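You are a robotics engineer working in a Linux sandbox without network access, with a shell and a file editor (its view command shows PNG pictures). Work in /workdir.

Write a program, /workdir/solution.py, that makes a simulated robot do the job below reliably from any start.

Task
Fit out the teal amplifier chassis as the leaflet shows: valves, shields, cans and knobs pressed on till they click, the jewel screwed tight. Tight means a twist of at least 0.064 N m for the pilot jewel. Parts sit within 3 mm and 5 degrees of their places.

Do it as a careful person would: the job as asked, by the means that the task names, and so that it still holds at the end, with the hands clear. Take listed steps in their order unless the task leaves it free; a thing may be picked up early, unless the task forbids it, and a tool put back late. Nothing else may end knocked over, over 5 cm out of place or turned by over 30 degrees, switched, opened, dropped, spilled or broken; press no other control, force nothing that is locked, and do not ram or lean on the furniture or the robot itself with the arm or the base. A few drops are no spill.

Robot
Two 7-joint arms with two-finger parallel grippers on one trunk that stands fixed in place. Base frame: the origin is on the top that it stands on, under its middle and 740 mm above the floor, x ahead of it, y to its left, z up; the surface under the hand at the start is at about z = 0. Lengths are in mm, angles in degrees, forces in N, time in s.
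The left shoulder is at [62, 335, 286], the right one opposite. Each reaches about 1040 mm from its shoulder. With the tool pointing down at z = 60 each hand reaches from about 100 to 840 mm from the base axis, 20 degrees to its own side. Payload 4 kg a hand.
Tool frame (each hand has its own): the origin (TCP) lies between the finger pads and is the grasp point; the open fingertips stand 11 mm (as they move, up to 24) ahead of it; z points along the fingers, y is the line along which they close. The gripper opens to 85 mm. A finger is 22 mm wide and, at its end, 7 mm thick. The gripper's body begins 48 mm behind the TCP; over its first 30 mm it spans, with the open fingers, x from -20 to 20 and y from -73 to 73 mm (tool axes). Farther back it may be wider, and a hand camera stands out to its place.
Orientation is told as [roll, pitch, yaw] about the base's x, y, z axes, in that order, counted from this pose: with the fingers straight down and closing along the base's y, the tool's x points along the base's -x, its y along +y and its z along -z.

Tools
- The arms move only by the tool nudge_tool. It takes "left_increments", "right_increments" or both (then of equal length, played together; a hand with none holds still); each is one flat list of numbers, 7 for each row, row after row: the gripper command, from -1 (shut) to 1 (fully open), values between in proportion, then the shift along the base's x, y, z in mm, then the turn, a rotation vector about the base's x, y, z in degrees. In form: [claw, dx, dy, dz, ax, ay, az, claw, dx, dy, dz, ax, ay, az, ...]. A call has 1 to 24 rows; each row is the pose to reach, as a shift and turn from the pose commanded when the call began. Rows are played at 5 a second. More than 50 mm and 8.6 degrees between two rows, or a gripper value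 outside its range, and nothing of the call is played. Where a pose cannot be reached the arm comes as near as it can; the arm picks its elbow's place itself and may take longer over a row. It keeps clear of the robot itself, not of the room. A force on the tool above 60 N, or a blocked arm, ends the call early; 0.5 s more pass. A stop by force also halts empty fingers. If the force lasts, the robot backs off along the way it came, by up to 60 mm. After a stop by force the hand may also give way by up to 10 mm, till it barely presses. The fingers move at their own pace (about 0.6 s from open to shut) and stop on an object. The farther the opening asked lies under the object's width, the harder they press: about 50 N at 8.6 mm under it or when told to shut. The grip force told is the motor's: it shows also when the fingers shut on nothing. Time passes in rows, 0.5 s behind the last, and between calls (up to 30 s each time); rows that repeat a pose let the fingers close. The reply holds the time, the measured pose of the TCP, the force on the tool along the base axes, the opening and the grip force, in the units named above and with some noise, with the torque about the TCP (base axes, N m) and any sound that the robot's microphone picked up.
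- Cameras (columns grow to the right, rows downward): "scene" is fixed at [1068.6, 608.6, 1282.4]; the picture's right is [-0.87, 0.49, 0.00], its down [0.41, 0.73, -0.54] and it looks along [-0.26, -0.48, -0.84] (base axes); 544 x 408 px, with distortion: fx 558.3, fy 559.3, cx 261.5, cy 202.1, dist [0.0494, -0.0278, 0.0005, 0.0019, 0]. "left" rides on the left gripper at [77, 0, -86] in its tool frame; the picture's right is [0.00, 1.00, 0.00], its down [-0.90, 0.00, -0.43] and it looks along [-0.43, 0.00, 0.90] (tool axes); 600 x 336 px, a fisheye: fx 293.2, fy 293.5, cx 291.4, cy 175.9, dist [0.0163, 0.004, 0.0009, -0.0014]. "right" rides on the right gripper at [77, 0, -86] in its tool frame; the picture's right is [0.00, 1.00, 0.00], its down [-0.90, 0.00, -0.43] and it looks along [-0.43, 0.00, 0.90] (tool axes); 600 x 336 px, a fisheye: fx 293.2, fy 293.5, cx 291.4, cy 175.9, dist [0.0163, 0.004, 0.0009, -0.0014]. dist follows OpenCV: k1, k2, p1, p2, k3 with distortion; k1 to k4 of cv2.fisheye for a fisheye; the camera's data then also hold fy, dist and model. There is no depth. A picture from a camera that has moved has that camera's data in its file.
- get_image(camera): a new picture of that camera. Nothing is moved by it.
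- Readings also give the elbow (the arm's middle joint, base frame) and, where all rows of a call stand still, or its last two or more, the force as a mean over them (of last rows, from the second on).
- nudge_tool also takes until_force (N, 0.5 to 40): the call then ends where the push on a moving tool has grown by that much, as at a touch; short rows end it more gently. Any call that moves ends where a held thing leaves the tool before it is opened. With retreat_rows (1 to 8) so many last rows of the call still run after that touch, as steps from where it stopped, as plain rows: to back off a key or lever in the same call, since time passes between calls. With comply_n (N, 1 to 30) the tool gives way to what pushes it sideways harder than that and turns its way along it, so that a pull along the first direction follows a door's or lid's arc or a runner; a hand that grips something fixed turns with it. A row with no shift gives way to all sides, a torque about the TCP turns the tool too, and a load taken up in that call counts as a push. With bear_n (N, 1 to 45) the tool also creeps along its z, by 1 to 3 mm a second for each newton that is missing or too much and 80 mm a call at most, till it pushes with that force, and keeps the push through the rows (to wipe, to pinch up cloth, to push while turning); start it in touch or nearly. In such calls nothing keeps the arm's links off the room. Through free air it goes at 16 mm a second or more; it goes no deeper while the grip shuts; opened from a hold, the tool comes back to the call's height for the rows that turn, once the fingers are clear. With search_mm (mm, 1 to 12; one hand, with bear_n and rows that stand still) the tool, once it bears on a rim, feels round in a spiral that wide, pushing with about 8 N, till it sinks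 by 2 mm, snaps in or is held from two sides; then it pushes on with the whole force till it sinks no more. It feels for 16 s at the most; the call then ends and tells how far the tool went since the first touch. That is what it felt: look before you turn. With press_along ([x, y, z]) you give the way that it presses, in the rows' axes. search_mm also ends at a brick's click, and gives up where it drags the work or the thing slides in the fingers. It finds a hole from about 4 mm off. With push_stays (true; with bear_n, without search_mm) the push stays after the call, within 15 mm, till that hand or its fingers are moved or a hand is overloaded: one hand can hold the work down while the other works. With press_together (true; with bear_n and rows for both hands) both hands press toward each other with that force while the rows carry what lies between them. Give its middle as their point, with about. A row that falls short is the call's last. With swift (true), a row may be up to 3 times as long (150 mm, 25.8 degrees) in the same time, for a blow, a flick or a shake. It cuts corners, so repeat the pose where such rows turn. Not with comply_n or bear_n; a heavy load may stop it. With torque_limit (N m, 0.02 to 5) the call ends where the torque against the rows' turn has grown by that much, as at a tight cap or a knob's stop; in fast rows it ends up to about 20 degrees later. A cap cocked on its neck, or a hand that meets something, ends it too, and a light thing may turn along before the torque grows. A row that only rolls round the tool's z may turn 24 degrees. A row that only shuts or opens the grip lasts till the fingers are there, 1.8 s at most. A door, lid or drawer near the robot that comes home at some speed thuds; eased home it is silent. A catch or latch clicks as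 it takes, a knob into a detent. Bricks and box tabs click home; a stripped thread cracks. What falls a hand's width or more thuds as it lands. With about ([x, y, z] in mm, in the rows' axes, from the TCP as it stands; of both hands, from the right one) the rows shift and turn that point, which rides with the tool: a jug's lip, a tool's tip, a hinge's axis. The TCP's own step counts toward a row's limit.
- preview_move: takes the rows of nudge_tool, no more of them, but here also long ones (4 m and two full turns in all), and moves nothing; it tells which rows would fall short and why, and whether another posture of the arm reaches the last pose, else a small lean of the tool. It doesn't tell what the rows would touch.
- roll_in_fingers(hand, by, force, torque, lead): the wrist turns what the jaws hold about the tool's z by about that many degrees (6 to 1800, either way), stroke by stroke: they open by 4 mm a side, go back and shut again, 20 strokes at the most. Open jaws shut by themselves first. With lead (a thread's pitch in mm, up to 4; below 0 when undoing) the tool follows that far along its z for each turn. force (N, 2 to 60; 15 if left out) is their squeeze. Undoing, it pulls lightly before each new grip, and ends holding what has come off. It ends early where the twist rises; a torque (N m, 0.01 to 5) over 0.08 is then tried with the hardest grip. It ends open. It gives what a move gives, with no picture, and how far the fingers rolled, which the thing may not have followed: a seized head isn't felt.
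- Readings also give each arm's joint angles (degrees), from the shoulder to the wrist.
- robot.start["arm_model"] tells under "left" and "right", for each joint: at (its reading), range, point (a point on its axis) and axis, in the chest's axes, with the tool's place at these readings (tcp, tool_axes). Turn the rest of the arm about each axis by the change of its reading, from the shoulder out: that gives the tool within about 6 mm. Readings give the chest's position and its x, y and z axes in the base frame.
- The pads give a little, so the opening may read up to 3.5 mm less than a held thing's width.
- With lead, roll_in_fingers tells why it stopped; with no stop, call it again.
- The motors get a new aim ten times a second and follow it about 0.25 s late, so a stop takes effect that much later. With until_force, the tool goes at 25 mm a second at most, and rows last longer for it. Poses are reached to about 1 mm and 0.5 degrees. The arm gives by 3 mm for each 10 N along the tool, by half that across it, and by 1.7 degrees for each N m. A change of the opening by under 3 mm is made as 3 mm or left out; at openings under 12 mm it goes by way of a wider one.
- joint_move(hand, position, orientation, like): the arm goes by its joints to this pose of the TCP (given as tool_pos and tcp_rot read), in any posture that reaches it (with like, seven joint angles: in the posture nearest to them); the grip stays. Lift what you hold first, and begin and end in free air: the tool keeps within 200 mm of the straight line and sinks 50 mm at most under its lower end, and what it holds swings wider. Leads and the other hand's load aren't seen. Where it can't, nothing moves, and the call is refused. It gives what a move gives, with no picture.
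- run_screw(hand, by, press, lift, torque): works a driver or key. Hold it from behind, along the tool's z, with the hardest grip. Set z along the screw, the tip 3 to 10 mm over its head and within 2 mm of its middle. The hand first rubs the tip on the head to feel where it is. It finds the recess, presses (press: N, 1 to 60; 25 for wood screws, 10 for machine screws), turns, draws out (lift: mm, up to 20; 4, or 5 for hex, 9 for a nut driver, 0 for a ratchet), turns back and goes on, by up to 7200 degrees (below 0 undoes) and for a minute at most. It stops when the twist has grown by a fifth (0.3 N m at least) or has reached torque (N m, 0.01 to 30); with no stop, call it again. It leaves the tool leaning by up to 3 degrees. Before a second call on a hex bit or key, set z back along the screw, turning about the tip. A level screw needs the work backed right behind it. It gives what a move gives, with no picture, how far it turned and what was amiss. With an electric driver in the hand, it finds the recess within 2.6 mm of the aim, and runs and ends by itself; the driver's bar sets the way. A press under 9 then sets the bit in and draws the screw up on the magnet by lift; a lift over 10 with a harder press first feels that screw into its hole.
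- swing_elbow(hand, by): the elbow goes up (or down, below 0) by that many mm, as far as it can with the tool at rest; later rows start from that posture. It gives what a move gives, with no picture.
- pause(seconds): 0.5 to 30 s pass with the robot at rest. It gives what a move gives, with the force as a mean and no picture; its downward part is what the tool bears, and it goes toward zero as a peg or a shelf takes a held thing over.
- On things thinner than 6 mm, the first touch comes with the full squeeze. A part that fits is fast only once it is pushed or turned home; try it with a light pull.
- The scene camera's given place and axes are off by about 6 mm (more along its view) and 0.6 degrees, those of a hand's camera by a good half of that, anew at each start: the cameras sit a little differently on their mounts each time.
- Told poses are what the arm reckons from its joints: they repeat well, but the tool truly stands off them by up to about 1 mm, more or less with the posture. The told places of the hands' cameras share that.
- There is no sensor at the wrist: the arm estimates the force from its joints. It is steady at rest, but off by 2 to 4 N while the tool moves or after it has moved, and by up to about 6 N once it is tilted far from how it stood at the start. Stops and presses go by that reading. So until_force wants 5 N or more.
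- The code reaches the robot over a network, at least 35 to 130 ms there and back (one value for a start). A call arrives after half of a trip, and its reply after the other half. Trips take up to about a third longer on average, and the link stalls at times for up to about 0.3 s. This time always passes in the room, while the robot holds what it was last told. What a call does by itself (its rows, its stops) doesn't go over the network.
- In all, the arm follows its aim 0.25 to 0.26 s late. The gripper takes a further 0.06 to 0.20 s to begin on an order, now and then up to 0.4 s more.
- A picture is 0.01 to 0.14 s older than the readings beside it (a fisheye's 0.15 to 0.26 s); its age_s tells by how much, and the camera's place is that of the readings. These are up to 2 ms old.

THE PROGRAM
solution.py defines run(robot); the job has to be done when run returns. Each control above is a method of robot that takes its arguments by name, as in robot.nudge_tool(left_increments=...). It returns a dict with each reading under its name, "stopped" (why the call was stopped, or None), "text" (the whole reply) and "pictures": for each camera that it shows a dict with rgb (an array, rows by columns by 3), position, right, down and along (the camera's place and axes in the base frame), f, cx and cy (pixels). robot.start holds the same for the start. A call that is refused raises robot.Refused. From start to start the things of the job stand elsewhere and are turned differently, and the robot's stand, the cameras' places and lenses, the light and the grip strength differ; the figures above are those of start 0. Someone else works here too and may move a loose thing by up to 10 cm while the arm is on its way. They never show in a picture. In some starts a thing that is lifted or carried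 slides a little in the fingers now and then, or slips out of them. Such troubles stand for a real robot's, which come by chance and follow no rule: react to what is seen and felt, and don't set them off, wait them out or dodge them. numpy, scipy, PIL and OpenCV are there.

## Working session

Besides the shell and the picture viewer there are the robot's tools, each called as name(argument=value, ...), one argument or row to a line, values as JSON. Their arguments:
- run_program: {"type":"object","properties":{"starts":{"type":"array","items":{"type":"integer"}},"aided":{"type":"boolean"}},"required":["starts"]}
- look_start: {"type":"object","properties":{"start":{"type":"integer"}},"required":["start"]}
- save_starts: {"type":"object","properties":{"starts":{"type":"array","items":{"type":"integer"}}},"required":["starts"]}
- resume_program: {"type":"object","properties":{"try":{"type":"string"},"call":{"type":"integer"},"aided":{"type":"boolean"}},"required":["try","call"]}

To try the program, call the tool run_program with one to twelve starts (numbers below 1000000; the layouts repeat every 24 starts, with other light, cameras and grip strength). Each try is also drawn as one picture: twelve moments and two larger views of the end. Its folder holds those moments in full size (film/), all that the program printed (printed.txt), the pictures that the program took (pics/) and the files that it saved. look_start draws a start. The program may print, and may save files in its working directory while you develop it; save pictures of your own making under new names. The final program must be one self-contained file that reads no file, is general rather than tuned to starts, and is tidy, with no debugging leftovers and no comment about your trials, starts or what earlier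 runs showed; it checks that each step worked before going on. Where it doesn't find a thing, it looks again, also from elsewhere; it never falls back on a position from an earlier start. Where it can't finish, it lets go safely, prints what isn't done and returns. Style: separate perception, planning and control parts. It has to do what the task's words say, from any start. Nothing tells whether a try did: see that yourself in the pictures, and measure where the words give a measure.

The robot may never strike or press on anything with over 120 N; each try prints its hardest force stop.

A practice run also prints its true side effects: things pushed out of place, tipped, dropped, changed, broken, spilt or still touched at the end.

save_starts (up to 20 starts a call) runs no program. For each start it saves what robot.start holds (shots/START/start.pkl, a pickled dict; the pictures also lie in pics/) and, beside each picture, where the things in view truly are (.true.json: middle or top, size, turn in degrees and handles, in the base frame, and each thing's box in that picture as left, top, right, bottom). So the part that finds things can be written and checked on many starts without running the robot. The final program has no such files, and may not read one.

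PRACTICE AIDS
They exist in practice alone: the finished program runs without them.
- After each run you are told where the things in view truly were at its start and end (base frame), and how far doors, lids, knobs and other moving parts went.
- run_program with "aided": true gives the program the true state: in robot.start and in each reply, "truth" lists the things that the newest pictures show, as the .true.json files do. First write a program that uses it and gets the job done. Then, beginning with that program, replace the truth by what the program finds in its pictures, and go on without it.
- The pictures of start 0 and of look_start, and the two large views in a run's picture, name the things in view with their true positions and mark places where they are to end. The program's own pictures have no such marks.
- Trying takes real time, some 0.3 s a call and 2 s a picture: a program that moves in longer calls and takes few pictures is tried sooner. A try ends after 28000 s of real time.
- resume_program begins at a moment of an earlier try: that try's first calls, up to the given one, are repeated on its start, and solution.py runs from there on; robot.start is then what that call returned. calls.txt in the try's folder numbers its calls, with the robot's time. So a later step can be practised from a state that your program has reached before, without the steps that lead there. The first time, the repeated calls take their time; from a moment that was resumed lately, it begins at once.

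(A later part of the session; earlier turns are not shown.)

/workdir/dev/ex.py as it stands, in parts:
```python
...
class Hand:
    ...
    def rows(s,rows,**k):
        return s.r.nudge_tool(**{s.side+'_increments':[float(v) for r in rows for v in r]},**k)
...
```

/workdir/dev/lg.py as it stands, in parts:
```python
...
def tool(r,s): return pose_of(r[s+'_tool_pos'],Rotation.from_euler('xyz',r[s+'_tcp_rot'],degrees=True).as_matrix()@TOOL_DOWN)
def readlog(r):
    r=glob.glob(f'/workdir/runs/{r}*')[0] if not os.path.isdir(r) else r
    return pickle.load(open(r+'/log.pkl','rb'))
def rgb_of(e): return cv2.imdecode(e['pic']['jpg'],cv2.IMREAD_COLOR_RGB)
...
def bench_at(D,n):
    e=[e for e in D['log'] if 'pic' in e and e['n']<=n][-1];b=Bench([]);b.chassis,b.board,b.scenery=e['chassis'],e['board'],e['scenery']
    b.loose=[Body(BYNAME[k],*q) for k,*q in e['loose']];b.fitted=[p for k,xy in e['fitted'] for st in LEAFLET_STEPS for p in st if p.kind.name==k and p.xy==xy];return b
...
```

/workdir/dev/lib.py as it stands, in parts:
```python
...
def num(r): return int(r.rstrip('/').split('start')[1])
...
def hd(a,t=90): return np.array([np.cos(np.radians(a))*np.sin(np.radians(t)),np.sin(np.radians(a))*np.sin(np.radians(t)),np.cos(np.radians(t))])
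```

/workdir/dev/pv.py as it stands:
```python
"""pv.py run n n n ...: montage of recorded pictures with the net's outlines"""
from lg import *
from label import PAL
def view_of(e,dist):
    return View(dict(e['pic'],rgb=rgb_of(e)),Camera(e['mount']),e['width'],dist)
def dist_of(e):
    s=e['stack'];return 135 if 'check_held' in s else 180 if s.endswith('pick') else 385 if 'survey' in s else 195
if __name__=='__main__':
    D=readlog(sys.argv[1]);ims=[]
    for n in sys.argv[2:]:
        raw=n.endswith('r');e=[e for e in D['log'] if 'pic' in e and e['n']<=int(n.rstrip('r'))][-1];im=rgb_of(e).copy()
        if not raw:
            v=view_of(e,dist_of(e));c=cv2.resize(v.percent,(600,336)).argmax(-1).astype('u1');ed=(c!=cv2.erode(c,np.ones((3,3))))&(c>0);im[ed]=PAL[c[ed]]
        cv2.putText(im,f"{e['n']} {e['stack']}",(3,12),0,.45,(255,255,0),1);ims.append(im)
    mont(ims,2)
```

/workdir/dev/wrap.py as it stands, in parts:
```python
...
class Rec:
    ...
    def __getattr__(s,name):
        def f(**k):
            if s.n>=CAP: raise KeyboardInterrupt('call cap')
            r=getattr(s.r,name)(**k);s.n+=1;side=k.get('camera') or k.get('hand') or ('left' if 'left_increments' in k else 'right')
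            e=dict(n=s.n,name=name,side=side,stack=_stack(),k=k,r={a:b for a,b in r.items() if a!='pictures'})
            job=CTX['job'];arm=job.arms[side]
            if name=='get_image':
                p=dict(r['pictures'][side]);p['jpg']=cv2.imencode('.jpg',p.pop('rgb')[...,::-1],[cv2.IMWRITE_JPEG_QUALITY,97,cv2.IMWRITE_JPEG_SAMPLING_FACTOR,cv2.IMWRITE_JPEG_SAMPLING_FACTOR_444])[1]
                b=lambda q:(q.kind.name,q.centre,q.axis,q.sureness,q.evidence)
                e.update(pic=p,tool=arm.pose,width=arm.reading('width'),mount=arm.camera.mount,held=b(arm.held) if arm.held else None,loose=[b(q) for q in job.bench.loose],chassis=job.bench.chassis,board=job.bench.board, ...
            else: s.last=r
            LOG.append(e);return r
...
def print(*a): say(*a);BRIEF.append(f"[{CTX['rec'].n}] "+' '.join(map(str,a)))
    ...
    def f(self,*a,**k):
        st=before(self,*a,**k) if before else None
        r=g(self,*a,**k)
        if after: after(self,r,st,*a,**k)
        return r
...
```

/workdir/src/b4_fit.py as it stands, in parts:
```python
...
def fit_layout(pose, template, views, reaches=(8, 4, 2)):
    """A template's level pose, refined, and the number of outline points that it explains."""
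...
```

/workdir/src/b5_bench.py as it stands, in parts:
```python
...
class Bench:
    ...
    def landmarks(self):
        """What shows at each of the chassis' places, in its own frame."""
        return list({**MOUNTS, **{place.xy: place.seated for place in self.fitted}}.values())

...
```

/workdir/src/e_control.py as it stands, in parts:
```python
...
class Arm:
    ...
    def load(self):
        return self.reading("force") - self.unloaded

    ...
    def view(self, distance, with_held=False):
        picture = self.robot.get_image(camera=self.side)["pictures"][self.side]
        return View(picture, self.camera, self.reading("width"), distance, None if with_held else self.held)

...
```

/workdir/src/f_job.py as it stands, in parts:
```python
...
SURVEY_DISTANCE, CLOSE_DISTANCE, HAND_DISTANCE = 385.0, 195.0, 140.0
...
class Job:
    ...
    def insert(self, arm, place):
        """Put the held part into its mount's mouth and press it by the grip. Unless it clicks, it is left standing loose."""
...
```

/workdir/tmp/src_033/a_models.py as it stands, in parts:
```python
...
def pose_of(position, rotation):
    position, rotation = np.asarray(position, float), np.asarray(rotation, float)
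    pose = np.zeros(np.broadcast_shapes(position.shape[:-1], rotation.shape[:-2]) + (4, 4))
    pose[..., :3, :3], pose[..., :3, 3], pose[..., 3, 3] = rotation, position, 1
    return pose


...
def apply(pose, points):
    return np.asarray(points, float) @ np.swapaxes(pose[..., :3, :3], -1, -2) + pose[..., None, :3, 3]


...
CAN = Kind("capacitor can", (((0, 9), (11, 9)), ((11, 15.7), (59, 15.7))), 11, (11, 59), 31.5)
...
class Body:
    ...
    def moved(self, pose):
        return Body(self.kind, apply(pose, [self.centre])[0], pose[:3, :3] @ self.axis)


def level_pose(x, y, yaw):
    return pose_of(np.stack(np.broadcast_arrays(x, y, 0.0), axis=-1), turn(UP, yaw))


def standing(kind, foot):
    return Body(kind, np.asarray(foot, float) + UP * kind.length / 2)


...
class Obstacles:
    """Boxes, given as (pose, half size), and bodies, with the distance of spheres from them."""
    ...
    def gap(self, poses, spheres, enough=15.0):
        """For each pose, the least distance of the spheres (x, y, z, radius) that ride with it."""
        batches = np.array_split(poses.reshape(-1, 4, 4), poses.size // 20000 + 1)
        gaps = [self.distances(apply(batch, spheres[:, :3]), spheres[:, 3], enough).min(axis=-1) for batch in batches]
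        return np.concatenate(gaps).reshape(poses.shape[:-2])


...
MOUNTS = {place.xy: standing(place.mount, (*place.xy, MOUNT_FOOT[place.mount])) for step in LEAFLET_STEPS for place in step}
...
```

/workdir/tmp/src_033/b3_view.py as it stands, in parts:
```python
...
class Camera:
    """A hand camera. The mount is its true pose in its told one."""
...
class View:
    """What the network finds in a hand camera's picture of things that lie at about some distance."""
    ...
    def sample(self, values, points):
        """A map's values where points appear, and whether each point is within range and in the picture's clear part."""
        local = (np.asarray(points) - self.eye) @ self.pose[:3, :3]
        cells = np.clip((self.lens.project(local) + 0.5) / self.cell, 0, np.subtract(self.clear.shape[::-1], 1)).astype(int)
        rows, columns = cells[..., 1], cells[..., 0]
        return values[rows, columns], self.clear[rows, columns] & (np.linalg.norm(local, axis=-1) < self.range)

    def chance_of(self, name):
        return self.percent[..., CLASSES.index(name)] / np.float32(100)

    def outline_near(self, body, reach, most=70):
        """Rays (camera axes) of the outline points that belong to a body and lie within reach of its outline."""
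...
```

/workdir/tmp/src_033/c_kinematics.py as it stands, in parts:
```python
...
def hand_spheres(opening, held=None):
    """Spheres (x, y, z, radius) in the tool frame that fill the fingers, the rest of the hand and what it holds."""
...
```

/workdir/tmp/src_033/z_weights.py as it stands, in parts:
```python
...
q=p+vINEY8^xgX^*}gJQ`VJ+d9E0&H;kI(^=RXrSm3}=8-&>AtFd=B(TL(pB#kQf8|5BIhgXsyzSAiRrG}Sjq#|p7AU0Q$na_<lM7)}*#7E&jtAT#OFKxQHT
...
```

```bash
cd /workdir && cat tmp/cache.py | head -40; cat tmp/hv.py | head -30; cat dev/export.py; ls tmp/*.py | tr '\n' ' '; cat dev/lib.py | head -30
```

```text
"""views of the chassis (calibration + line_up) with truth -> tmp/vc_<run>.pkl"""
import sys;sys.path.insert(0,'/workdir/dev')
from lg import *
for r in sorted(glob.glob(f'/workdir/runs/{sys.argv[1]}')):
    D=readlog(r);P=[e for e in D['log'] if 'pic' in e];out=[]
    for i,e in enumerate(P):
        st=e['stack']
        if not('bench>circle' in st or 'check_held' in st): continue
        d=CLOSE_DISTANCE if 'circle' in st else HAND_DISTANCE+(0 if 'bring_over' in st else 30)
        v=View(dict(e['pic'],rgb=rgb_of(e)),Camera(e['mount']),e['width'],d)
        q={k:e[k] for k in('n','stack','side','tool','width','mount','held','chassis','fitted')};q.update(told=v.told,outlines=v.outlines,truth=e['r']['truth'],S=None,after=P[min(i+1,len(P)-1)]['chassis'])
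        nx=P[min(i+1,len(P)-1)]
        if 'line_up>bring_over' in st and len(nx['fitted'])==len(e['fitted'])+1:
            k,xy=nx['fitted'][-1];pl=[p for s in LEAFLET_STEPS for p in s if p.kind.name==k and p.xy==xy][0];S=pl.seated.moved(nx['chassis']).centre
            T=[t for x in P[i+1:i+4] for t in x['r']['truth'] if t['name']==k and np.linalg.norm(t['centre']-S)<8]
            if T: q['S']=(xy,T[0]['centre'])
        out.append(q)
    pickle.dump(out,open(f'/workdir/tmp/vc_{os.path.basename(r)}.pkl','wb'))
import sys;sys.path.insert(0,'/workdir/dev')
from lg import *
for r in sorted(glob.glob('/workdir/runs/0[23][237]_start??')):
    if not os.path.exists(r+'/log.pkl'): continue
    D=readlog(r);touched=False
    for e in D['log']:
        if e['stack'].endswith('pick'): touched=False
        if 'dab' in e['stack'] or 'press' in e['stack']: touched=True
        if 'pic' in e and 'check_held' in e['stack'] and e['held']:
            h=Body(BYNAME[e['held'][0]],*e['held'][1:3]);w=h.moved(e['tool']);T=[t for t in e['r']['truth'] if t['name']==h.kind.name and np.linalg.norm(t['centre']-w.centre)<30]
            if T and e['width']>h.kind.width-6:
                t=min(T,key=lambda t:np.linalg.norm(t['centre']-w.centre));d=t['centre']-w.centre
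                if np.linalg.norm(d)>3.3 or abs(t['tilt']-w.tilt)>4.5: print(r[-11:],e['n'],'T' if touched else '-',h.kind.name,'world',d.round(1),'tool',(e['tool'][:3,:3].T@d).round(1),'axis',h.axis.round(1),'tilt',round(w.tilt),t['tilt'],e['width'])
"""export.py net.pkl -> src/z_weights.py"""
import sys,pickle,lzma,base64,numpy as np
W,B=pickle.load(open(sys.argv[1],'rb'));fine=len(sys.argv)>2;data=b''
for k,(w,b) in enumerate(zip(W,B)):
    q=np.sqrt((w**2).mean())/(5 if 0<k<len(W)-4 else 24)
    u=np.unique(np.abs(w));d=np.diff(u)
    if len(u)<130: q=d.min()
    elif fine: q=np.abs(w).max()/127
    data+=np.r_[q,b].astype('<f4').tobytes()+np.clip(np.round(w/q),-127,127).astype('i1').tobytes()
t=base64.b85encode(lzma.compress(data,filters=[dict(id=lzma.FILTER_LZMA2,lc=0,lp=0,pb=0,preset=9)])).decode()
open('/workdir/src/z_weights.py','w').write('\n\n# The network\'s weights in steps of a size per layer, packed by LZMA and written in base 85.\nWEIGHTS = """\n'+'\n'.join(t[i:i+120] for i in range(0,len(t),120))+'\n"""\n');print(len(t))
tmp/acc.py tmp/acc10.py tmp/acc2.py tmp/acc3.py tmp/acc4.py tmp/acc5.py tmp/acc6.py tmp/acc7.py tmp/acc8.py tmp/acc9.py tmp/aim.py tmp/cache.py tmp/ch.py tmp/ct.py tmp/dec.py tmp/e1.py tmp/e2.py tmp/e3.py tmp/e4.py tmp/e40.py tmp/e41.py tmp/e42.py tmp/e5.py tmp/e6.py tmp/ed.py tmp/ev.py tmp/ev2.py tmp/few.py tmp/fin.py tmp/fl.py tmp/flip.py tmp/flip2.py tmp/geo1.py tmp/geo2.py tmp/geo3.py tmp/geo4.py tmp/hl.py tmp/hs.py tmp/hset.py tmp/ht.py tmp/ht2.py tmp/ht3.py tmp/hv.py tmp/ik.py tmp/jew.py tmp/lf.py tmp/lf2.py tmp/lf3.py tmp/ln.py tmp/mat.py tmp/mock.py tmp/ms.py tmp/ortho.py tmp/pf.py tmp/pool.py tmp/pop.py tmp/prof.py tmp/q.py tmp/shs.py tmp/solution_dev016.py tmp/sv.py tmp/t1.py tmp/t10.py tmp/t11.py tmp/t2.py tmp/t20.py tmp/t3.py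 tmp/t4.py tmp/t5.py tmp/t6.py tmp/t7.py tmp/t8.py tmp/t9.py tmp/up.py tmp/vd.py tmp/vp.py tmp/x1.py tmp/x2.py tmp/x3.py import glob,sys,pickle,os,time
for _f in sorted(glob.glob('/workdir/src/*.py')): exec(compile(open(_f).read(),_f,'exec'))
def mont(ims,c,out='/workdir/tmp/a.png'):
    h=max(i.shape[0] for i in ims);w=max(i.shape[1] for i in ims)
    M=np.zeros(((len(ims)+c-1)//c*h,c*w,3),np.uint8)
    for k,i in enumerate(ims): M[k//c*h:k//c*h+i.shape[0],k%c*w:k%c*w+i.shape[1]]=i
    cv2.imwrite(out,M[...,::-1])
def told(p):
    return pose_of(p['position'],Rotation.from_matrix(np.column_stack([p['right'],p['down'],p['along']])).as_matrix())
def to_cam(T,P): return (np.asarray(P,float)-T[:3,3])@T[:3,:3]
LENS=Fisheye(dict(f=293.2,fy=293.5,cx=291.4,cy=175.9,dist=np.array([0.0163,0.004,0.0009,-0.0014])))
def proj(T,P): return LENS.project(to_cam(T,P))
def num(r): return int(r.rstrip('/').split('start')[1])
BYNAME={k.name:k for k in KINDS}
def hd(a,t=90): return np.array([np.cos(np.radians(a))*np.sin(np.radians(t)),np.sin(np.radians(a))*np.sin(np.radians(t)),np.cos(np.radians(t))])
```

```bash
cd /workdir && cp src/z_weights.py nets/z_n6.py && python3 dev/export.py nets/n7.pkl && cp src/z_weights.py nets/z_n7.py && cat > tmp/rf.py <<'E'
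import sys;sys.path.insert(0,'/workdir/dev')
import lib
exec(open(f'/workdir/nets/z_{sys.argv[1]}.py').read(),lib.__dict__)
from lg import *
rng=np.random.default_rng(0);out=[]
def stats(b,ch,view):
    pose,explained=fit_layout(ch,b.landmarks(),[view],(12,6,2.5))
    L=[q.moved(pose) for q in b.landmarks()]
    bare,shown=view.sample(view.chance_of("background"),[q.centre for q in L]);traced=sum(len(view.outline_near(q,12)) for q in L)
    M=[q.centre for q in MOUNTS.values()]
    return bare[shown].sum(),shown.sum(),explained,traced,np.median(np.linalg.norm(apply(pose,M)-apply(b.chassis,M),axis=1))
for r in sorted(glob.glob('/workdir/runs/042*')):
    D=readlog(r)
    for e in D['log']:
        if 'pic' in e and ('line_up' in e['stack'] or 'come_over' in e['stack']):
            b=bench_at(D,e['n']);d=CLOSE_DISTANCE-30 if 'come_over' in e['stack'] else HAND_DISTANCE+(0 if 'bring_over' in e['stack'] else 30)
            v=View(dict(e['pic'],rgb=rgb_of(e)),Camera(e['mount']),e['width'],d)
            a=rng.uniform(0,360);s=rng.choice([10,20,35,62,90]);ch=level_pose(*(hd(a)[:2]*s),0)@b.chassis@level_pose(0,0,rng.uniform(-4,4))
            out.append((num(r),e['n'],'bring_over' in e['stack'],*stats(b,b.chassis,v),s,*stats(b,ch,v)))
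pickle.dump(np.array(out,float),open(f'/workdir/tmp/rf_{sys.argv[1]}.pkl','wb'))
E
export OMP_NUM_THREADS=1 OPENBLAS_NUM_THREADS=1; (python3 tmp/rf.py n6 & python3 tmp/rf.py n7; wait); python3 - <<'E'
import pickle,numpy as np
np.set_printoptions(suppress=True,precision=1,linewidth=180)
for n in('n6','n7'):
    A=pickle.load(open(f'/workdir/tmp/rf_{n}.pkl','rb'));f=lambda B:(B[:,0]>0.3*B[:,1]+0.7)|(B[:,2]<0.4*B[:,3]-10)
    print(n,len(A));print(A[f(A[:,3:8])][:,:8]);print('ratio',np.sort(A[:,5]/A[:,6])[:12]*100,'bare',np.sort(A[:,3]/A[:,4])[-8:]*100,'move',np.sort(A[:,7])[-8:],'expl',np.sort(A[:,5])[:8])
    for s in(10,20,35,62,90):
        B=A[A[:,8]==s][:,9:];print(s,len(B),'lost',f(B).mean().round(2),'recovered',(~f(B)&(B[:,4]<3)).mean().round(2),'wrong',(~f(B)&(B[:,4]>=3)).mean().round(2))
E
```

```text
79325
n6 217
[[ 84.  502.    1.    0.7   4.  102.  306.    6.8]
 [ 85.  510.    1.    0.5   4.   97.  293.    4.2]
 [ 87.  352.    1.    0.9   4.  120.  334.    7.2]]
ratio [33.1 33.3 35.9 40.  40.1 48.6 52.6 54.5 55.4 56.8 57.3 58.4] bare [19.8 20.4 23.3 25.  26.2 28.5 30.3 50. ] move [2.7 2.7 2.8 3.1 4.1 4.2 6.8 7.2] expl [ 46.  97. 100. 102. 120. 121. 127. 146.]
10 41 lost 0.0 recovered 0.98 wrong 0.02
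20 48 lost 0.23 recovered 0.77 wrong 0.0
35 47 lost 0.79 recovered 0.21 wrong 0.0
62 41 lost 0.63 recovered 0.0 wrong 0.37
90 40 lost 0.88 recovered 0.0 wrong 0.12
n7 217
[[ 87.  352.    1.    0.6   5.  135.  446.    3.6]
 [ 87.  443.    1.    0.9   5.  153.  420.    1.7]]
ratio [30.3 36.4 38.8 39.6 47.3 55.4 57.4 58.6 59.7 62.1 62.4 63.8] bare [16.9 18.  21.3 22.8 23.3 25.1 31.  50. ] move [2.7 2.8 3.1 3.1 3.2 3.6 4.9 5.8] expl [ 67.  94. 118. 124. 135. 141. 145. 148.]
10 41 lost 0.02 recovered 0.98 wrong 0.0
20 48 lost 0.27 recovered 0.73 wrong 0.0
35 47 lost 0.77 recovered 0.17 wrong 0.06
62 41 lost 0.63 recovered 0.0 wrong 0.37
90 40 lost 0.85 recovered 0.0 wrong 0.15
```

```bash
cd /workdir && python3 - <<'E'
import pickle,numpy as np
np.set_printoptions(suppress=True,precision=1,linewidth=180)
A=pickle.load(open(f'/workdir/tmp/rf_n7.pkl','rb'))
for c in(0,1):
    B=A[A[:,2]==c];print(c,len(B),np.sort(B[:,5]/B[:,6])[:8]*100,np.median(B[:,5]/B[:,6]).round(2),np.sort(B[:,7])[-5:])
B=A[(A[:,8]>=20)&(A[:,13]>=3)&(A[:,2]==0)][:,8:]
print(B[~(B[:,1]>0.3*B[:,2]+0.7)])
E
cd dev; python3 pv.py 042_start87 352 443
```

```text
0 113 [55.4 58.6 59.7 65.2 65.5 70.3 70.7 71.3] 0.92 [2.6 2.7 2.8 3.1 4.9]
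1 104 [30.3 36.4 38.8 39.6 47.3 57.4 62.1 62.4] 0.86 [2.4 3.1 3.2 3.6 5.8]
[[ 62.    0.1   5.  111.  278.   62.9]
 [ 35.    1.    2.   67.  121.    6.3]
 [ 62.    0.    2.   15.   58.   67.9]
 [ 35.    3.    8.   48.  318.   45.2]
 [ 90.    1.    4.   76.  206.   73.3]
 [ 90.    0.7   6.   16.  116.   90.4]
 [ 90.    2.    6.   49.  131.   81. ]
 [ 20.    1.5   3.   12.   61.   33.4]
 [ 90.    0.4   4.   23.  268.   84.5]
 [ 35.    3.1   8.  213.  376.   59.1]
 [ 62.    0.    3.  152.  367.   67.3]
 [ 90.    1.    6.   32.   76.   84.9]
 [ 90.    0.    3.  249.  382.   64. ]
 [ 62.    1.    4.   89.  161.   65.9]
 [ 35.    0.    3.   64.  322.   46.2]
 [ 90.    0.1   1.    0.    0.   90.4]
 [ 62.    0.    0.    0.    0.   62.7]
 [ 62.    3.    9.  131.  361.   63.1]
 [ 20.    1.4   5.  141.  530.   13.6]
 [ 62.    3.   10.  269.  392.   63.4]
 [ 62.    1.    6.  164.  280.   65. ]
 [ 62.    1.    3.   52.  194.   55.4]
 [ 90.    0.    3.   21.  120.   97.4]
 [ 62.    2.2  11.  227.  541.   61.5]]
```

View /workdir/tmp/a.png

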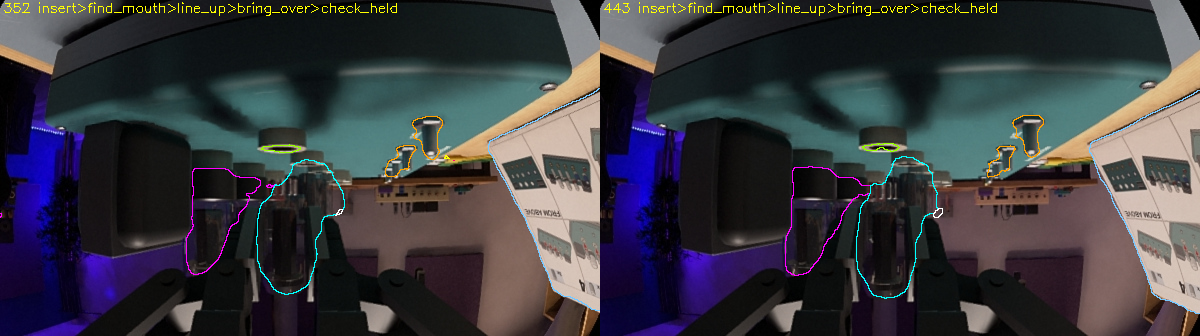

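```bash
cd /workdir && grep -B14 -A12 "did not find the mouth" runs/042_start89/trace.txt | cut -c1-260; echo; grep -B12 -A16 "did not find the mouth" runs/042_start87/trace.txt | cut -c1-260
```

```text
[116 t264]   refit True [-0.0, 0.1] -4.3
[118 t267]   held err [1.1, 0.4, -1.0] tilt 0/1 
[118 t267]   refit True [0.1, 0.0] -4.3
[129 t281]   pushes 3 [81.3,65.0,61.9]@15/4 [81.3,64.9,57.1]@16/3S [81.3,65.0,57.1]@1/1S
[140 t303] PICK right power valve [624.0, -465.0, 18.0] err [-0.7, 0.3, -1.5] tilt 90/97 sure 3.6 lean 45 grip 45 merit 10.9 -> SEAT
[155 t334]   held err [1.2, -0.1, -0.6] tilt 0/7 
[155 t334]   refit True [-0.0, -0.0] -4.4
[157 t337]   held err [1.6, 0.4, -0.8] tilt 0/7 
[157 t337]   refit True [-0.3, -0.0] -4.3
[208 t398]   pushes 6 [14.5,67.0,68.8]@14/4 [12.7,65.4,68.4]@16/4 [13.8,68.5,68.7]@15/3 [14.3,67.9,68.9]@17/5 [15.9,64.8,68.1]@16/4 [12.8,67.0,68.6]@15/3
[210 t401]   held err [1.1, 0.2, -0.6] tilt 0/7 
[210 t401]   refit True [-0.7, -0.0] -4.3
[212 t404]   held err [1.0, -0.3, -0.5] tilt 0/7 
[212 t404]   refit True [-0.3, -0.1] -4.3
[262 t464] power valve: the part did not find the mouth of its mount
[262 t464]   RECOVER [('left', None, 'heard: snap')]
[262 t464]   pushes 6 [13.0,66.6,68.2]@15/2 [12.9,69.6,68.8]@14/3 [14.5,65.5,68.3]@14/2 [12.1,68.3,68.7]@16/5 [17.0,64.8,67.9]@15/5 [12.7,71.3,69.0]@14/4
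[265 t474]   held err [-1.2, 2.2, -0.6] tilt 0/7 
[277 t494] PICK left power valve [560.0, -120.0, 59.0] err [-2.0, 0.8, -0.5] tilt 0/0 sure 3.8 lean 0 grip 0 merit 13.2 -> SEAT
[289 t521]   held err [3.1, 0.7, -0.2] tilt 0/0 
[289 t521]   refit True [1.2, 0.4] -4.3
[291 t524]   held err [3.4, 1.4, -0.7] tilt 0/1 | SLIDE 10
[292 t526] power valve: the part has slid in the fingers
[292 t526]   RECOVER []
[294 t531]   held err [3.8, 0.4, -10.1] tilt 0/0 
[307 t556] PICK left rectifier valve [332.0, -256.0, 16.0] err [0.1, 0.7, 0.0] tilt 90/91 sure 3.9 lean 0 grip 90 merit 6.8 -> ('LIE', [455.0, -128.0, 28.0])
[318 t581]   held err [1.6, 0.3, -0.2] tilt 90/91 

[695 t1464]   refit True [0.0, -0.1] -91.1
[715 t1488]   pushes 3 [-72.1,-2.2,60.2]@15/1 [-72.6,-1.7,59.9]@29/6 [-71.9,-1.5,58.8]@26/6S
[724 t1510] PICK right capacitor can [766.0, -293.0, 28.0] err [-0.6, -1.3, -0.3] tilt 90/91 sure 3.6 lean 45 grip 45 merit 10.3 -> SEAT
[735 t1533]   held err [-2.4, 0.2, 2.8] tilt 0/2 
[735 t1533]   refit True [0.2, 0.4] -91.1
[737 t1536]   held err [-2.3, 1.1, 2.7] tilt 0/2 
[737 t1536]   refit True [0.1, 0.0] -91.1
[785 t1594]   pushes 6 [-140.6,-3.6,71.2]@15/2 [-139.7,-4.3,71.6]@15/4 [-139.1,-2.6,71.5]@15/6 [-141.1,-3.7,71.0]@14/5 [-139.0,-3.9,71.2]@14/5 [-140.4,-1.4,71.2]@16/5
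[788 t1598]   held err [-2.1, 0.3, 2.4] tilt 0/2 
[788 t1598]   refit True [0.7, 1.4] -91.2
[790 t1602]   held err [-2.5, 0.9, 2.1] tilt 0/2 
[790 t1602]   refit True [-0.1, -0.6] -91.2
[841 t1663] capacitor can: the part did not find the mouth of its mount
[841 t1663]   RECOVER [('left', None, 'heard: snap')]
[841 t1663]   pushes 6 [-138.9,-3.2,71.3]@15/5 [-140.0,-1.3,71.4]@15/5 [-142.7,-2.2,71.5]@16/7 [-138.4,-4.3,71.5]@15/6 [-138.5,-5.5,71.5]@14/4 [-138.6,-2.1,71.4]@15/6
[844 t1673]   held err [0.8, -2.5, 1.9] tilt 0/2 
[859 t1709] PICK left capacitor can [501.0, 147.0, 41.0] err [-1.7, 0.2, -0.5] tilt 0/0 sure 3.7 lean 30 grip 30 merit 16.2 -> SEAT
[863 t1720] capacitor can: the part is not where it was
[863 t1720]   RECOVER []
[874 t1744] capacitor can: the part is not where it was
[874 t1744]   RECOVER []
[885 t1769] PICK left capacitor can [545.0, 191.0, 28.0] err [-2.3, 1.4, -0.3] tilt 90/91 sure 3.6 lean 45 grip 45 merit 13.5 -> SEAT
[895 t1789]   held err [-0.1, 0.4, 0.2] tilt 0/1 
[895 t1789]   refit True [-0.5, -1.0] -91.1
[897 t1792]   held err [-0.5, 0.0, 0.3] tilt 0/1 
[897 t1792]   refit True [-0.0, -0.1] -91.1
[907 t1805]   pushes 3 [-139.8,-2.4,59.5]@14/4 [-140.2,-2.4,58.4]@19/5S [-140.2,-2.4,58.4]@2/1S
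[919 t1832] PICK right pilot jewel [690.0, -416.0, 11.0]  sure 3.4 lean 15 grip 15 merit 9.9 -> SEAT
[928 t1850]   held  
```

```bash
cd /workdir/dev && cat > ../tmp/tt.py <<'E'
"""tt.py run name a b: truth of things with that name over calls a..b (changes only)"""
import sys;sys.path.insert(0,'/workdir/dev')
from lg import *
D=readlog(sys.argv[1]);last=None
for e in D['log']:
    if int(sys.argv[3])<=e['n']<=int(sys.argv[4]) and 'truth' in e['r']:
        T=sorted((np.round(t['centre']).astype(int).tolist(),t['tilt']) for t in e['r']['truth'] if sys.argv[2] in t['name'])
        if T!=last: s=e['side'];print(e['n'],s[0],e['stack'][-25:],np.round(e['r'].get(s+'_tool_pos',[0])).astype(int).tolist(),e['r'].get(s+'_width'),T)
        last=T
E
python3 ../tmp/tt.py 042_start87 capacitor 843 886; python3 lg.py 042_start87 845 863 t | cut -c1-200
```

```text
843 r et_down>bring_over>travel [507, 130, 84] 30.4 [([503, 146, 64], 2), ([664, 73, 88], 0)]
845 r ecover>free_hand>set_down [508, 131, 70] 30.4 [([503, 146, 49], 2), ([664, 73, 88], 0)]
846 r ecover>free_hand>set_down [508, 130, 62] 30.4 [([504, 146, 42], 2), ([664, 73, 88], 0)]
847 r free_hand>set_down>let_go [508, 130, 62] 43.3 [([503, 147, 42], 0), ([664, 73, 88], 0)]
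861 l pick>travel [496, 132, 117] 54.0 [([547, 190, 28], 91), ([664, 73, 88], 0)]
845 r set_down t1675 [507.6, 130.9, 69.8] [0, -45, 105] rows 2 miss [-0.2, 0.1, -0.0] 0.2 model [564, 61, 52, 58] J [32, 56, 11, 81, -69, 59, -54] F [-1, 0, 0] w 30.4  
    ["right joints allow a turn about the tool's z of: [120.0, -310.0]"]
846 r set_down t1677 [507.8, 130.5, 62.3] [0, -45, 105] rows 24 miss [-0.0, -0.3, 28.5] 0.2 model [565, 63, 50, 54] J [32, 57, 11, 81, -69, 58, -53] F [-1, 0, 2] w 30.4 {'until_force': 8.0} stopped in
    ["right joints allow a turn about the tool's z of: [120.0, -310.0]", "stopped in row 9 (right hand): the force on the tool changed by as much as was asked; the commanded pose now lies on the row's
847 r let_go t1678 [507.8, 130.5, 62.2] [0, -45, 105] rows 2 miss [0.0, 0.0, -0.1] 0.1 model [564, 62, 52, 57] J [32, 57, 11, 81, -69, 58, -53] F [-1, 0, 2] w 43.3  
    ["right joints allow a turn about the tool's z of: [120.0, -310.0]"]
848 r let_go t1680 [507.8, 131.0, 107.4] [0, -45, 105] rows 4 miss [0.0, 0.5, 0.2] 0.0 model [566, 58, 54, 62] J [33, 53, 12, 81, -67, 60, -58] F [-1, -2, 0] w 43.3  
    ["right joints allow a turn about the tool's z of: [120.0, -320.0]"]
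849 r free_hand t1681 [507.9, 131.0, 107.4] [0, -45, 105] rows 2 miss [0.1, 0.0, 0.0] 0.0 model [566, 58, 54, 62] J [33, 53, 12, 81, -67, 60, -58] F [-1, -2, 0] w 49.0  
    ["right joints allow a turn about the tool's z of: [120.0, -320.0]"]
850 r free_hand t1683 [508.2, 130.5, 197.1] [0, -45, 105] rows 6 miss [0.3, -0.5, -0.3] 0.1 model [580, 53, 60, 73] J [34, 45, 13, 77, -61, 66, -69] F [0, 0, 1] w 49.0  
    ["right joints allow a turn about the tool's z of: [110.0, -320.0]"]
851 r travel t1689 [479.2, -560.1, 310.1] [0, 0, -180] rows 24 miss [-0.8, -0.1, 0.1] 0.4 model [582, 0, 80, -28] J [-12, 24, 27, 77, -11, 82, 39] F [-2, 0, 0] w 49.0  
    ["right joints allow a turn about the tool's z of: [250.0, -150.0]"]
852 r travel t1689 [480.9, -559.5, 310.3] [0, 0, -180] rows 1 miss [0.9, 0.5, 0.3] 0.1 model [582, 0, 80, -28] J [-12, 25, 27, 76, -11, 82, 38] F [-2, 0, 1] w 49.0  
    ["right joints allow a turn about the tool's z of: [250.0, -150.0]"]
853 l travel t1694 [495.0, 143.4, 143.2] [0, -4, -180] rows 18 miss [-0.2, -0.0, -0.5] 0.2 model [518, -2, 58, -22] J [26, 34, 6, 92, -5, 58, -18] F [0, 3, 0] w 84.7  
    ["left joints allow a turn about the tool's z of: [250.0, -200.0]"]
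854 l PIC inspect>look
855 l travel t1698 [477.1, 139.0, 140.9] [13, 1, -116] rows 15 miss [0.3, 0.3, 0.9] 0.1 model [418, 2, 30, -92] J [42, 25, 23, 113, -18, 32, -72] F [0, 0, -1] w 84.7  
    ["left joints allow a turn about the tool's z of: [330.0, -150.0]"]
856 l PIC inspect>look
857 l travel t1703 [474.8, 122.1, 156.2] [-19, -5, 93] rows 24 miss [-0.2, -0.1, -0.2] 0.4 model [429, 27, 37, 30] J [34, 24, -4, 110, 29, 37, 29] F [0, 0, 0] w 84.7  
    ["left joints allow a turn about the tool's z of: [180.0, -290.0]"]
858 l travel t1709 [473.1, 105.9, 130.6] [29, -4, -51] rows 24 miss [-0.0, -0.5, -0.8] 0.2 model [435, 44, 43, 149] J [27, 35, -28, 108, 60, 54, 137] F [0, 0, 3] w 84.7  
    ["left joints allow a turn about the tool's z of: [40.0, -360.0]"]
859 l PIC inspect>look
860 l pick t1710 [473.3, 106.0, 130.9] [29, -4, -51] rows 2 miss [0.2, 0.1, 0.3] 0.0 model [435, 44, 43, 148] J [27, 35, -28, 108, 60, 54, 137] F [0, 0, 3] w 54.0  
    ["left joints allow a turn about the tool's z of: [40.0, -360.0]"]
861 l travel t1716 [496.3, 132.4, 117.0] [8, -4, 98] rows 24 miss [-0.0, 0.0, 0.4] 0.3 model [549, -1, 64, 58] J [18, 41, -9, 84, 6, 64, 53] F [0, -1, -2] w 54.0  
    ["left joints allow a turn about the tool's z of: [160.0, -280.0]"]
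862 l travel t1720 [510.4, 149.0, 107.7] [0, -30, -172] rows 16 miss [0.0, 0.5, -0.2] 0.3 model [631, -11, 90, -20] J [19, 56, 10, 63, -18, 91, -15] F [3, 0, -1] w 54.0  
    ["left joints allow a turn about the tool's z of: [240.0, -180.0]"]
863 l PIC pick
```

```bash
cd /workdir/dev && python3 - <<'E'
from lg import *
D=readlog('042_start87');L=D['log'];T=tool(L[859]['r'],'left');rows=np.reshape(L[860]['k']['left_increments'],(-1,7))
P=pose_of(T[:3,3]+rows[:,1:4],Rotation.from_rotvec(rows[:,4:],degrees=True).as_matrix()@T[:3,:3])
print(Obstacles(bodies=[standing(CAN,(503,147,12))]).gap(P,hand_spheres(54),60).round(0),P[:,2,3].round())
print(L[860]['r']['text'][-300:])
# all sudden displacements of things while a hand is travelling empty
for r in sorted(glob.glob('/workdir/runs/0[34][32]*')):
    if not os.path.exists(r+'/log.pkl'): continue
    L=[e for e in readlog(r)['log'] if 'truth' in e['r']]
    for a,e in zip(L,L[1:]):
        if not e['stack'].endswith('travel') or any(w in e['stack'] for w in('line_up','set_down','bring')): continue
        A,B=a['r']['truth'],e['r']['truth']
        if [t['name'] for t in A]!=[t['name'] for t in B]: continue
        ga=[t for t in A if min(np.linalg.norm(np.subtract(t['centre'],u['centre'])) for u in B if u['name']==t['name'])>12];gb=[t for t in B if min(np.linalg.norm(np.subtract(t['centre'],u['centre'])) for u in A if u['name']==t['name'])>12]
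        if ga and gb: print(r[-11:],e['n'],e['stack'][-16:],[(t['name'],np.round(t['centre']).astype(int).tolist(),t.get('tilt')) for t in ga[:1]+gb[:1]],np.round(e['r'][e['side']+'_tool_pos']))
E
```

```text
[55. 55. 54. 52. 49. 47. 45. 43. 42. 41. 40. 39. 38. 37. 36. 36. 35. 33.
 30. 28. 26. 25. 24. 22.] [131. 131. 131. 130. 129. 129. 128. 127. 127. 126. 125. 125. 124. 123.
 123. 122. 121. 121. 120. 119. 119. 118. 117. 117.]
_width: 49.0
right_gripper_force: 0.0
right_joint angles: [-11.8, 24.6, 26.8, 76.4, -10.8, 81.6, 38.1]
right_elbow: [233.0, -372.0, 667.1]
left joints allow a turn about the tool's z of: [160.0, -280.0]
chest position: [0.1, 0.1, 285.8]
chest axes: [[1.0, 0.0, 0.0], [0.0, 1.0, 0.0], [0.0, 0.0, 1.0]]
032_start61 733 rvey>look>travel [('valve shield', [513, -141, 288], 180), ('valve shield', [614, 149, 252], 113)] [598. 143. 271.]
032_start61 734 rvey>look>travel [('valve shield', [614, 149, 252], 113), ('valve shield', [701, 397, 224], 94)] [690. 396. 247.]
032_start61 736 rvey>look>travel [('valve shield', [701, 397, 225], 94), ('valve shield', [697, 210, 226], 95)] [686. 208. 249.]
032_start61 738 rvey>look>travel [('valve shield', [697, 210, 226], 95), ('valve shield', [700, 27, 226], 95)] [689.  25. 248.]
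032_start61 740 rvey>look>travel [('valve shield', [700, 27, 226], 95), ('valve shield', [529, 30, 225], 95)] [519.  29. 248.]
032_start61 742 rvey>look>travel [('valve shield', [529, 30, 225], 95), ('valve shield', [588, 267, 232], 106)] [582. 270. 256.]
032_start61 744 rvey>look>travel [('valve shield', [588, 267, 232], 106), ('valve shield', [548, 439, 228], 97)] [541. 446. 250.]
032_start61 746 rvey>look>travel [('valve shield', [548, 439, 228], 97), ('valve shield', [456, 476, 230], 103)] [456. 484. 254.]
032_start61 748 rvey>look>travel [('valve shield', [456, 476, 230], 103), ('valve shield', [456, 364, 232], 123)] [456. 367. 257.]
032_start61 749 rvey>look>travel [('valve shield', [456, 364, 232], 123), ('valve shield', [455, 236, 234], 110)] [457. 232. 258.]
032_start61 753 rvey>look>travel [('valve shield', [455, 226, 235], 110), ('valve shield', [379, 18, 224], 93)] [369.  13. 247.]
032_start61 755 rvey>look>travel [('valve shield', [379, 18, 224], 93), ('valve shield', [325, 17, 229], 131)] [324.  12. 253.]
032_start61 756 rvey>look>travel [('valve shield', [325, 17, 229], 131), ('valve shield', [295, 17, 233], 107)] [298.  12. 258.]
032_start61 759 rvey>look>travel [('valve shield', [295, 17, 233], 107), ('valve shield', [298, 61, 231], 129)] [301.  54. 255.]
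032_start61 760 rvey>look>travel [('valve shield', [298, 61, 231], 129), ('valve shield', [303, 111, 228], 130)] [306. 102. 251.]
032_start61 761 rvey>look>travel [('valve shield', [303, 111, 228], 130), ('valve shield', [309, 164, 226], 94)] [310. 154. 248.]
032_start61 763 rvey>look>travel [('valve shield', [309, 164, 226], 94), ('valve shield', [318, 289, 225], 128)] [322. 286. 249.]
032_start61 764 rvey>look>travel [('valve shield', [318, 289, 225], 128), ('valve shield', [332, 437, 229], 105)] [339. 442. 253.]
032_start61 765 rvey>look>travel [('valve shield', [332, 437, 229], 105), ('valve shield', [333, 458, 229], 100)] [340. 464. 252.]
032_start61 767 turn>park>travel [('valve shield', [333, 458, 229], 100), ('valve shield', [480, 560, 285], 120)] [480. 560. 310.]
033_start79 664 pick>travel [('capacitor can', [443, -130, 16], 91), ('capacitor can', [359, -103, 16], 91)] [ 432. -129.   80.]
033_start81 774 rvey>look>travel [('power valve', [706, 85, 307], 4), ('power valve', [734, 450, 238], 11)] [727. 452. 252.]
033_start81 776 rvey>look>travel [('power valve', [734, 450, 238], 11), ('power valve', [748, 229, 243], 6)] [744. 228. 258.]
033_start81 778 rvey>look>travel [('power valve', [748, 229, 243], 6), ('power valve', [737, 53, 242], 7)] [732.  54. 257.]
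033_start81 780 rvey>look>travel [('power valve', [737, 53, 242], 7), ('power valve', [534, 60, 234], 15)] [526.  61. 248.]
033_start81 782 rvey>look>travel [('power valve', [534, 60, 234], 15), ('power valve', [578, 231, 243], 6)] [573. 230. 258.]
033_start81 784 rvey>look>travel [('power valve', [578, 231, 243], 6), ('power valve', [568, 387, 242], 8)] [563. 385. 256.]
033_start81 786 rvey>look>travel [('power valve', [568, 387, 242], 8), ('power valve', [430, 466, 236], 14)] [429. 474. 249.]
033_start81 788 rvey>look>travel [('power valve', [430, 466, 236], 14), ('power valve', [442, 231, 239], 10)] [440. 227. 254.]
033_start81 789 rvey>look>travel [('power valve', [442, 231, 239], 10), ('power valve', [443, 208, 240], 10)] [442. 202. 254.]
033_start81 791 rvey>look>travel [('power valve', [443, 208, 240], 10), ('power valve', [406, 36, 242], 8)] [401.  35. 256.]
033_start81 793 rvey>look>travel [('power valve', [406, 36, 242], 8), ('power valve', [352, 70, 238], 11)] [357.  75. 253.]
033_start81 795 rvey>look>travel [('power valve', [352, 70, 238], 11), ('power valve', [353, 173, 237], 26)] [356. 171. 252.]
033_start81 796 rvey>look>travel [('power valve', [353, 173, 237], 26), ('power valve', [352, 223, 238], 12)] [357. 218. 252.]
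033_start81 798 rvey>look>travel [('power valve', [352, 223, 238], 12), ('power valve', [341, 382, 234], 24)] [343. 385. 249.]
033_start81 799 rvey>look>travel [('power valve', [341, 382, 234], 24), ('power valve', [333, 468, 233], 15)] [336. 476. 247.]
033_start81 801 turn>park>travel [('power valve', [333, 468, 233], 15), ('power valve', [481, 560, 294], 12)] [480. 560. 310.]
033_start82 357 pick>travel [('small valve', [607, 197, 22], 90), ('small valve', [690, 162, 22], 91)] [600. 198.  86.]
042_start84 504 turn>park>travel [('capacitor can', [570, -180, 210], 1), ('capacitor can', [478, -560, 293], 61)] [ 480. -560.  310.]
042_start84 533 rvey>look>travel [('capacitor can', [478, -560, 293], 61), ('capacitor can', [757, -423, 242], 72)] [ 756. -424.  259.]
042_start84 535 rvey>look>travel [('capacitor can', [757, -423, 242], 72), ('capacitor can', [717, -217, 233], 83)] [ 713. -215.  250.]
042_start84 537 rvey>look>travel [('capacitor can', [717, -217, 233], 83), ('capacitor can', [714, -52, 231], 85)] [709. -51. 248.]
042_start84 539 rvey>look>travel [('capacitor can', [714, -52, 231], 85), ('capacitor can', [529, -61, 231], 87)] [524. -61. 247.]
042_start84 541 rvey>look>travel [('capacitor can', [529, -61, 231], 87), ('capacitor can', [543, -224, 235], 81)] [ 540. -222.  252.]
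042_start84 543 rvey>look>travel [('capacitor can', [543, -224, 235], 81), ('capacitor can', [563, -440, 240], 75)] [ 561. -442.  256.]
042_start84 545 rvey>look>travel [('capacitor can', [563, -440, 240], 75), ('capacitor can', [456, -443, 240], 75)] [ 457. -445.  256.]
042_start84 548 rvey>look>travel [('capacitor can', [456, -442, 240], 75), ('capacitor can', [455, -206, 240], 74)] [ 457. -205.  257.]
042_start84 551 rvey>look>travel [('capacitor can', [455, -206, 241], 74), ('capacitor can', [410, -52, 242], 72)] [409. -52. 259.]
042_start84 553 rvey>look>travel [('capacitor can', [410, -52, 242], 72), ('capacitor can', [298, -26, 241], 73)] [299. -24. 258.]
042_start84 555 rvey>look>travel [('capacitor can', [298, -26, 241], 73), ('capacitor can', [346, -251, 235], 82)] [ 350. -251.  251.]
042_start84 557 rvey>look>travel [('capacitor can', [346, -251, 235], 82), ('capacitor can', [283, -465, 232], 69)] [ 284. -472.  247.]
042_start84 558 rvey>look>travel [('capacitor can', [283, -465, 232], 69), ('capacitor can', [264, -544, 206], 100)] [ 261. -552.  221.]
042_start85 512 rvey>look>travel [('capacitor can', [551, 124, 209], 1), ('capacitor can', [752, 423, 242], 72)] [750. 422. 259.]
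042_start85 514 rvey>look>travel [('capacitor can', [752, 423, 242], 72), ('capacitor can', [711, 204, 235], 81)] [706. 201. 252.]
042_start85 516 rvey>look>travel [('capacitor can', [711, 204, 235], 81), ('capacitor can', [691, 36, 231], 87)] [685.  35. 247.]
042_start85 518 rvey>look>travel [('capacitor can', [691, 36, 231], 87), ('capacitor can', [528, 27, 234], 83)] [523.  25. 250.]
042_start85 520 rvey>look>travel [('capacitor can', [528, 27, 234], 84), ('capacitor can', [560, 206, 237], 78)] [556. 204. 254.]
042_start85 522 rvey>look>travel [('capacitor can', [560, 206, 237], 78), ('capacitor can', [598, 448, 242], 72)] [596. 449. 260.]
042_start85 524 rvey>look>travel [('capacitor can', [598, 448, 242], 72), ('capacitor can', [439, 407, 242], 72)] [440. 408. 260.]
042_start85 527 rvey>look>travel [('capacitor can', [439, 407, 242], 72), ('capacitor can', [413, 235, 233], 68)] [413. 230. 250.]
042_start85 528 rvey>look>travel [('capacitor can', [413, 235, 233], 68), ('capacitor can', [405, 170, 230], 87)] [402. 164. 247.]
042_start85 530 rvey>look>travel [('capacitor can', [405, 170, 230], 87), ('capacitor can', [426, 55, 241], 74)] [424.  54. 259.]
042_start85 532 rvey>look>travel [('capacitor can', [426, 55, 241], 74), ('capacitor can', [306, 18, 237], 78)] [306.  14. 253.]
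042_start85 534 rvey>look>travel [('capacitor can', [306, 18, 237], 78), ('capacitor can', [330, 173, 231], 87)] [334. 168. 248.]
042_start85 536 rvey>look>travel [('capacitor can', [330, 173, 231], 87), ('capacitor can', [332, 365, 231], 55)] [338. 366. 248.]
042_start85 537 rvey>look>travel [('capacitor can', [332, 365, 231], 55), ('capacitor can', [337, 470, 230], 88)] [340. 475. 246.]
042_start85 539 turn>park>travel [('capacitor can', [337, 470, 230], 88), ('capacitor can', [478, 560, 293], 61)] [480. 560. 310.]
042_start87 354 turn>park>travel [('small valve', [665, -124, 207], 0), ('small valve', [475, -560, 291], 60)] [ 480. -560.  309.]
042_start87 383 rvey>look>travel [('small valve', [475, -560, 291], 60), ('small valve', [701, -453, 231], 82)] [ 698. -455.  250.]
042_start87 385 rvey>look>travel [('small valve', [701, -453, 231], 82), ('small valve', [692, -260, 228], 86)] [ 689. -261.  248.]
042_start87 387 rvey>look>travel [('small valve', [692, -260, 228], 86), ('small valve', [738, -85, 237], 75)] [738. -87. 256.]
042_start87 389 rvey>look>travel [('small valve', [738, -85, 237], 75), ('small valve', [542, -95, 232], 80)] [540. -97. 252.]
042_start87 391 rvey>look>travel [('small valve', [542, -95, 232], 80), ('small valve', [565, -272, 237], 74)] [ 565. -274.  256.]
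042_start87 393 rvey>look>travel [('small valve', [565, -272, 237], 74), ('small valve', [591, -405, 240], 71)] [ 592. -404.  259.]
042_start87 395 rvey>look>travel [('small valve', [591, -405, 240], 71), ('small valve', [477, -428, 238], 73)] [ 479. -427.  257.]
042_start87 397 rvey>look>travel [('small valve', [477, -428, 238], 73), ('small valve', [414, -175, 228], 86)] [ 413. -171.  247.]
042_start87 400 rvey>look>travel [('small valve', [414, -175, 228], 86), ('small valve', [411, -48, 239], 71)] [413. -49. 259.]
042_start87 402 rvey>look>travel [('small valve', [411, -48, 239], 71), ('small valve', [336, -50, 237], 74)] [338. -51. 257.]
042_start87 404 rvey>look>travel [('small valve', [336, -50, 237], 74), ('small valve', [337, -171, 231], 81)] [ 340. -169.  251.]
042_start87 406 rvey>look>travel [('small valve', [337, -171, 231], 81), ('small valve', [263, -499, 228], 91)] [ 264. -505.  246.]
042_start87 407 rvey>look>travel [('small valve', [263, -499, 228], 91), ('small valve', [264, -498, 362], 91)] [ 264. -505.  381.]
042_start87 408 rvey>look>travel [('small valve', [264, -498, 362], 91), ('small valve', [465, -576, 437], 78)] [ 460. -569.  455.]
042_start87 409 rvey>look>travel [('small valve', [465, -576, 437], 78), ('small valve', [666, -541, 574], 75)] [ 656. -526.  582.]
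042_start87 410 rvey>look>travel [('small valve', [666, -541, 574], 75), ('small valve', [712, -479, 490], 90)] [ 702. -468.  503.]
042_start87 411 rvey>look>travel [('small valve', [712, -479, 490], 90), ('small valve', [735, -408, 434], 102)] [ 724. -402.  450.]
042_start87 412 rvey>look>travel [('small valve', [735, -408, 434], 102), ('small valve', [738, -328, 414], 107)] [ 728. -328.  431.]
042_start87 413 rvey>look>travel [('small valve', [738, -328, 414], 107), ('small valve', [259, -526, 201], 101)] [ 257. -535.  221.]
042_start87 861 pick>travel [('capacitor can', [503, 147, 42], 0), ('capacitor can', [547, 190, 28], 91)] [496. 132. 117.]
```

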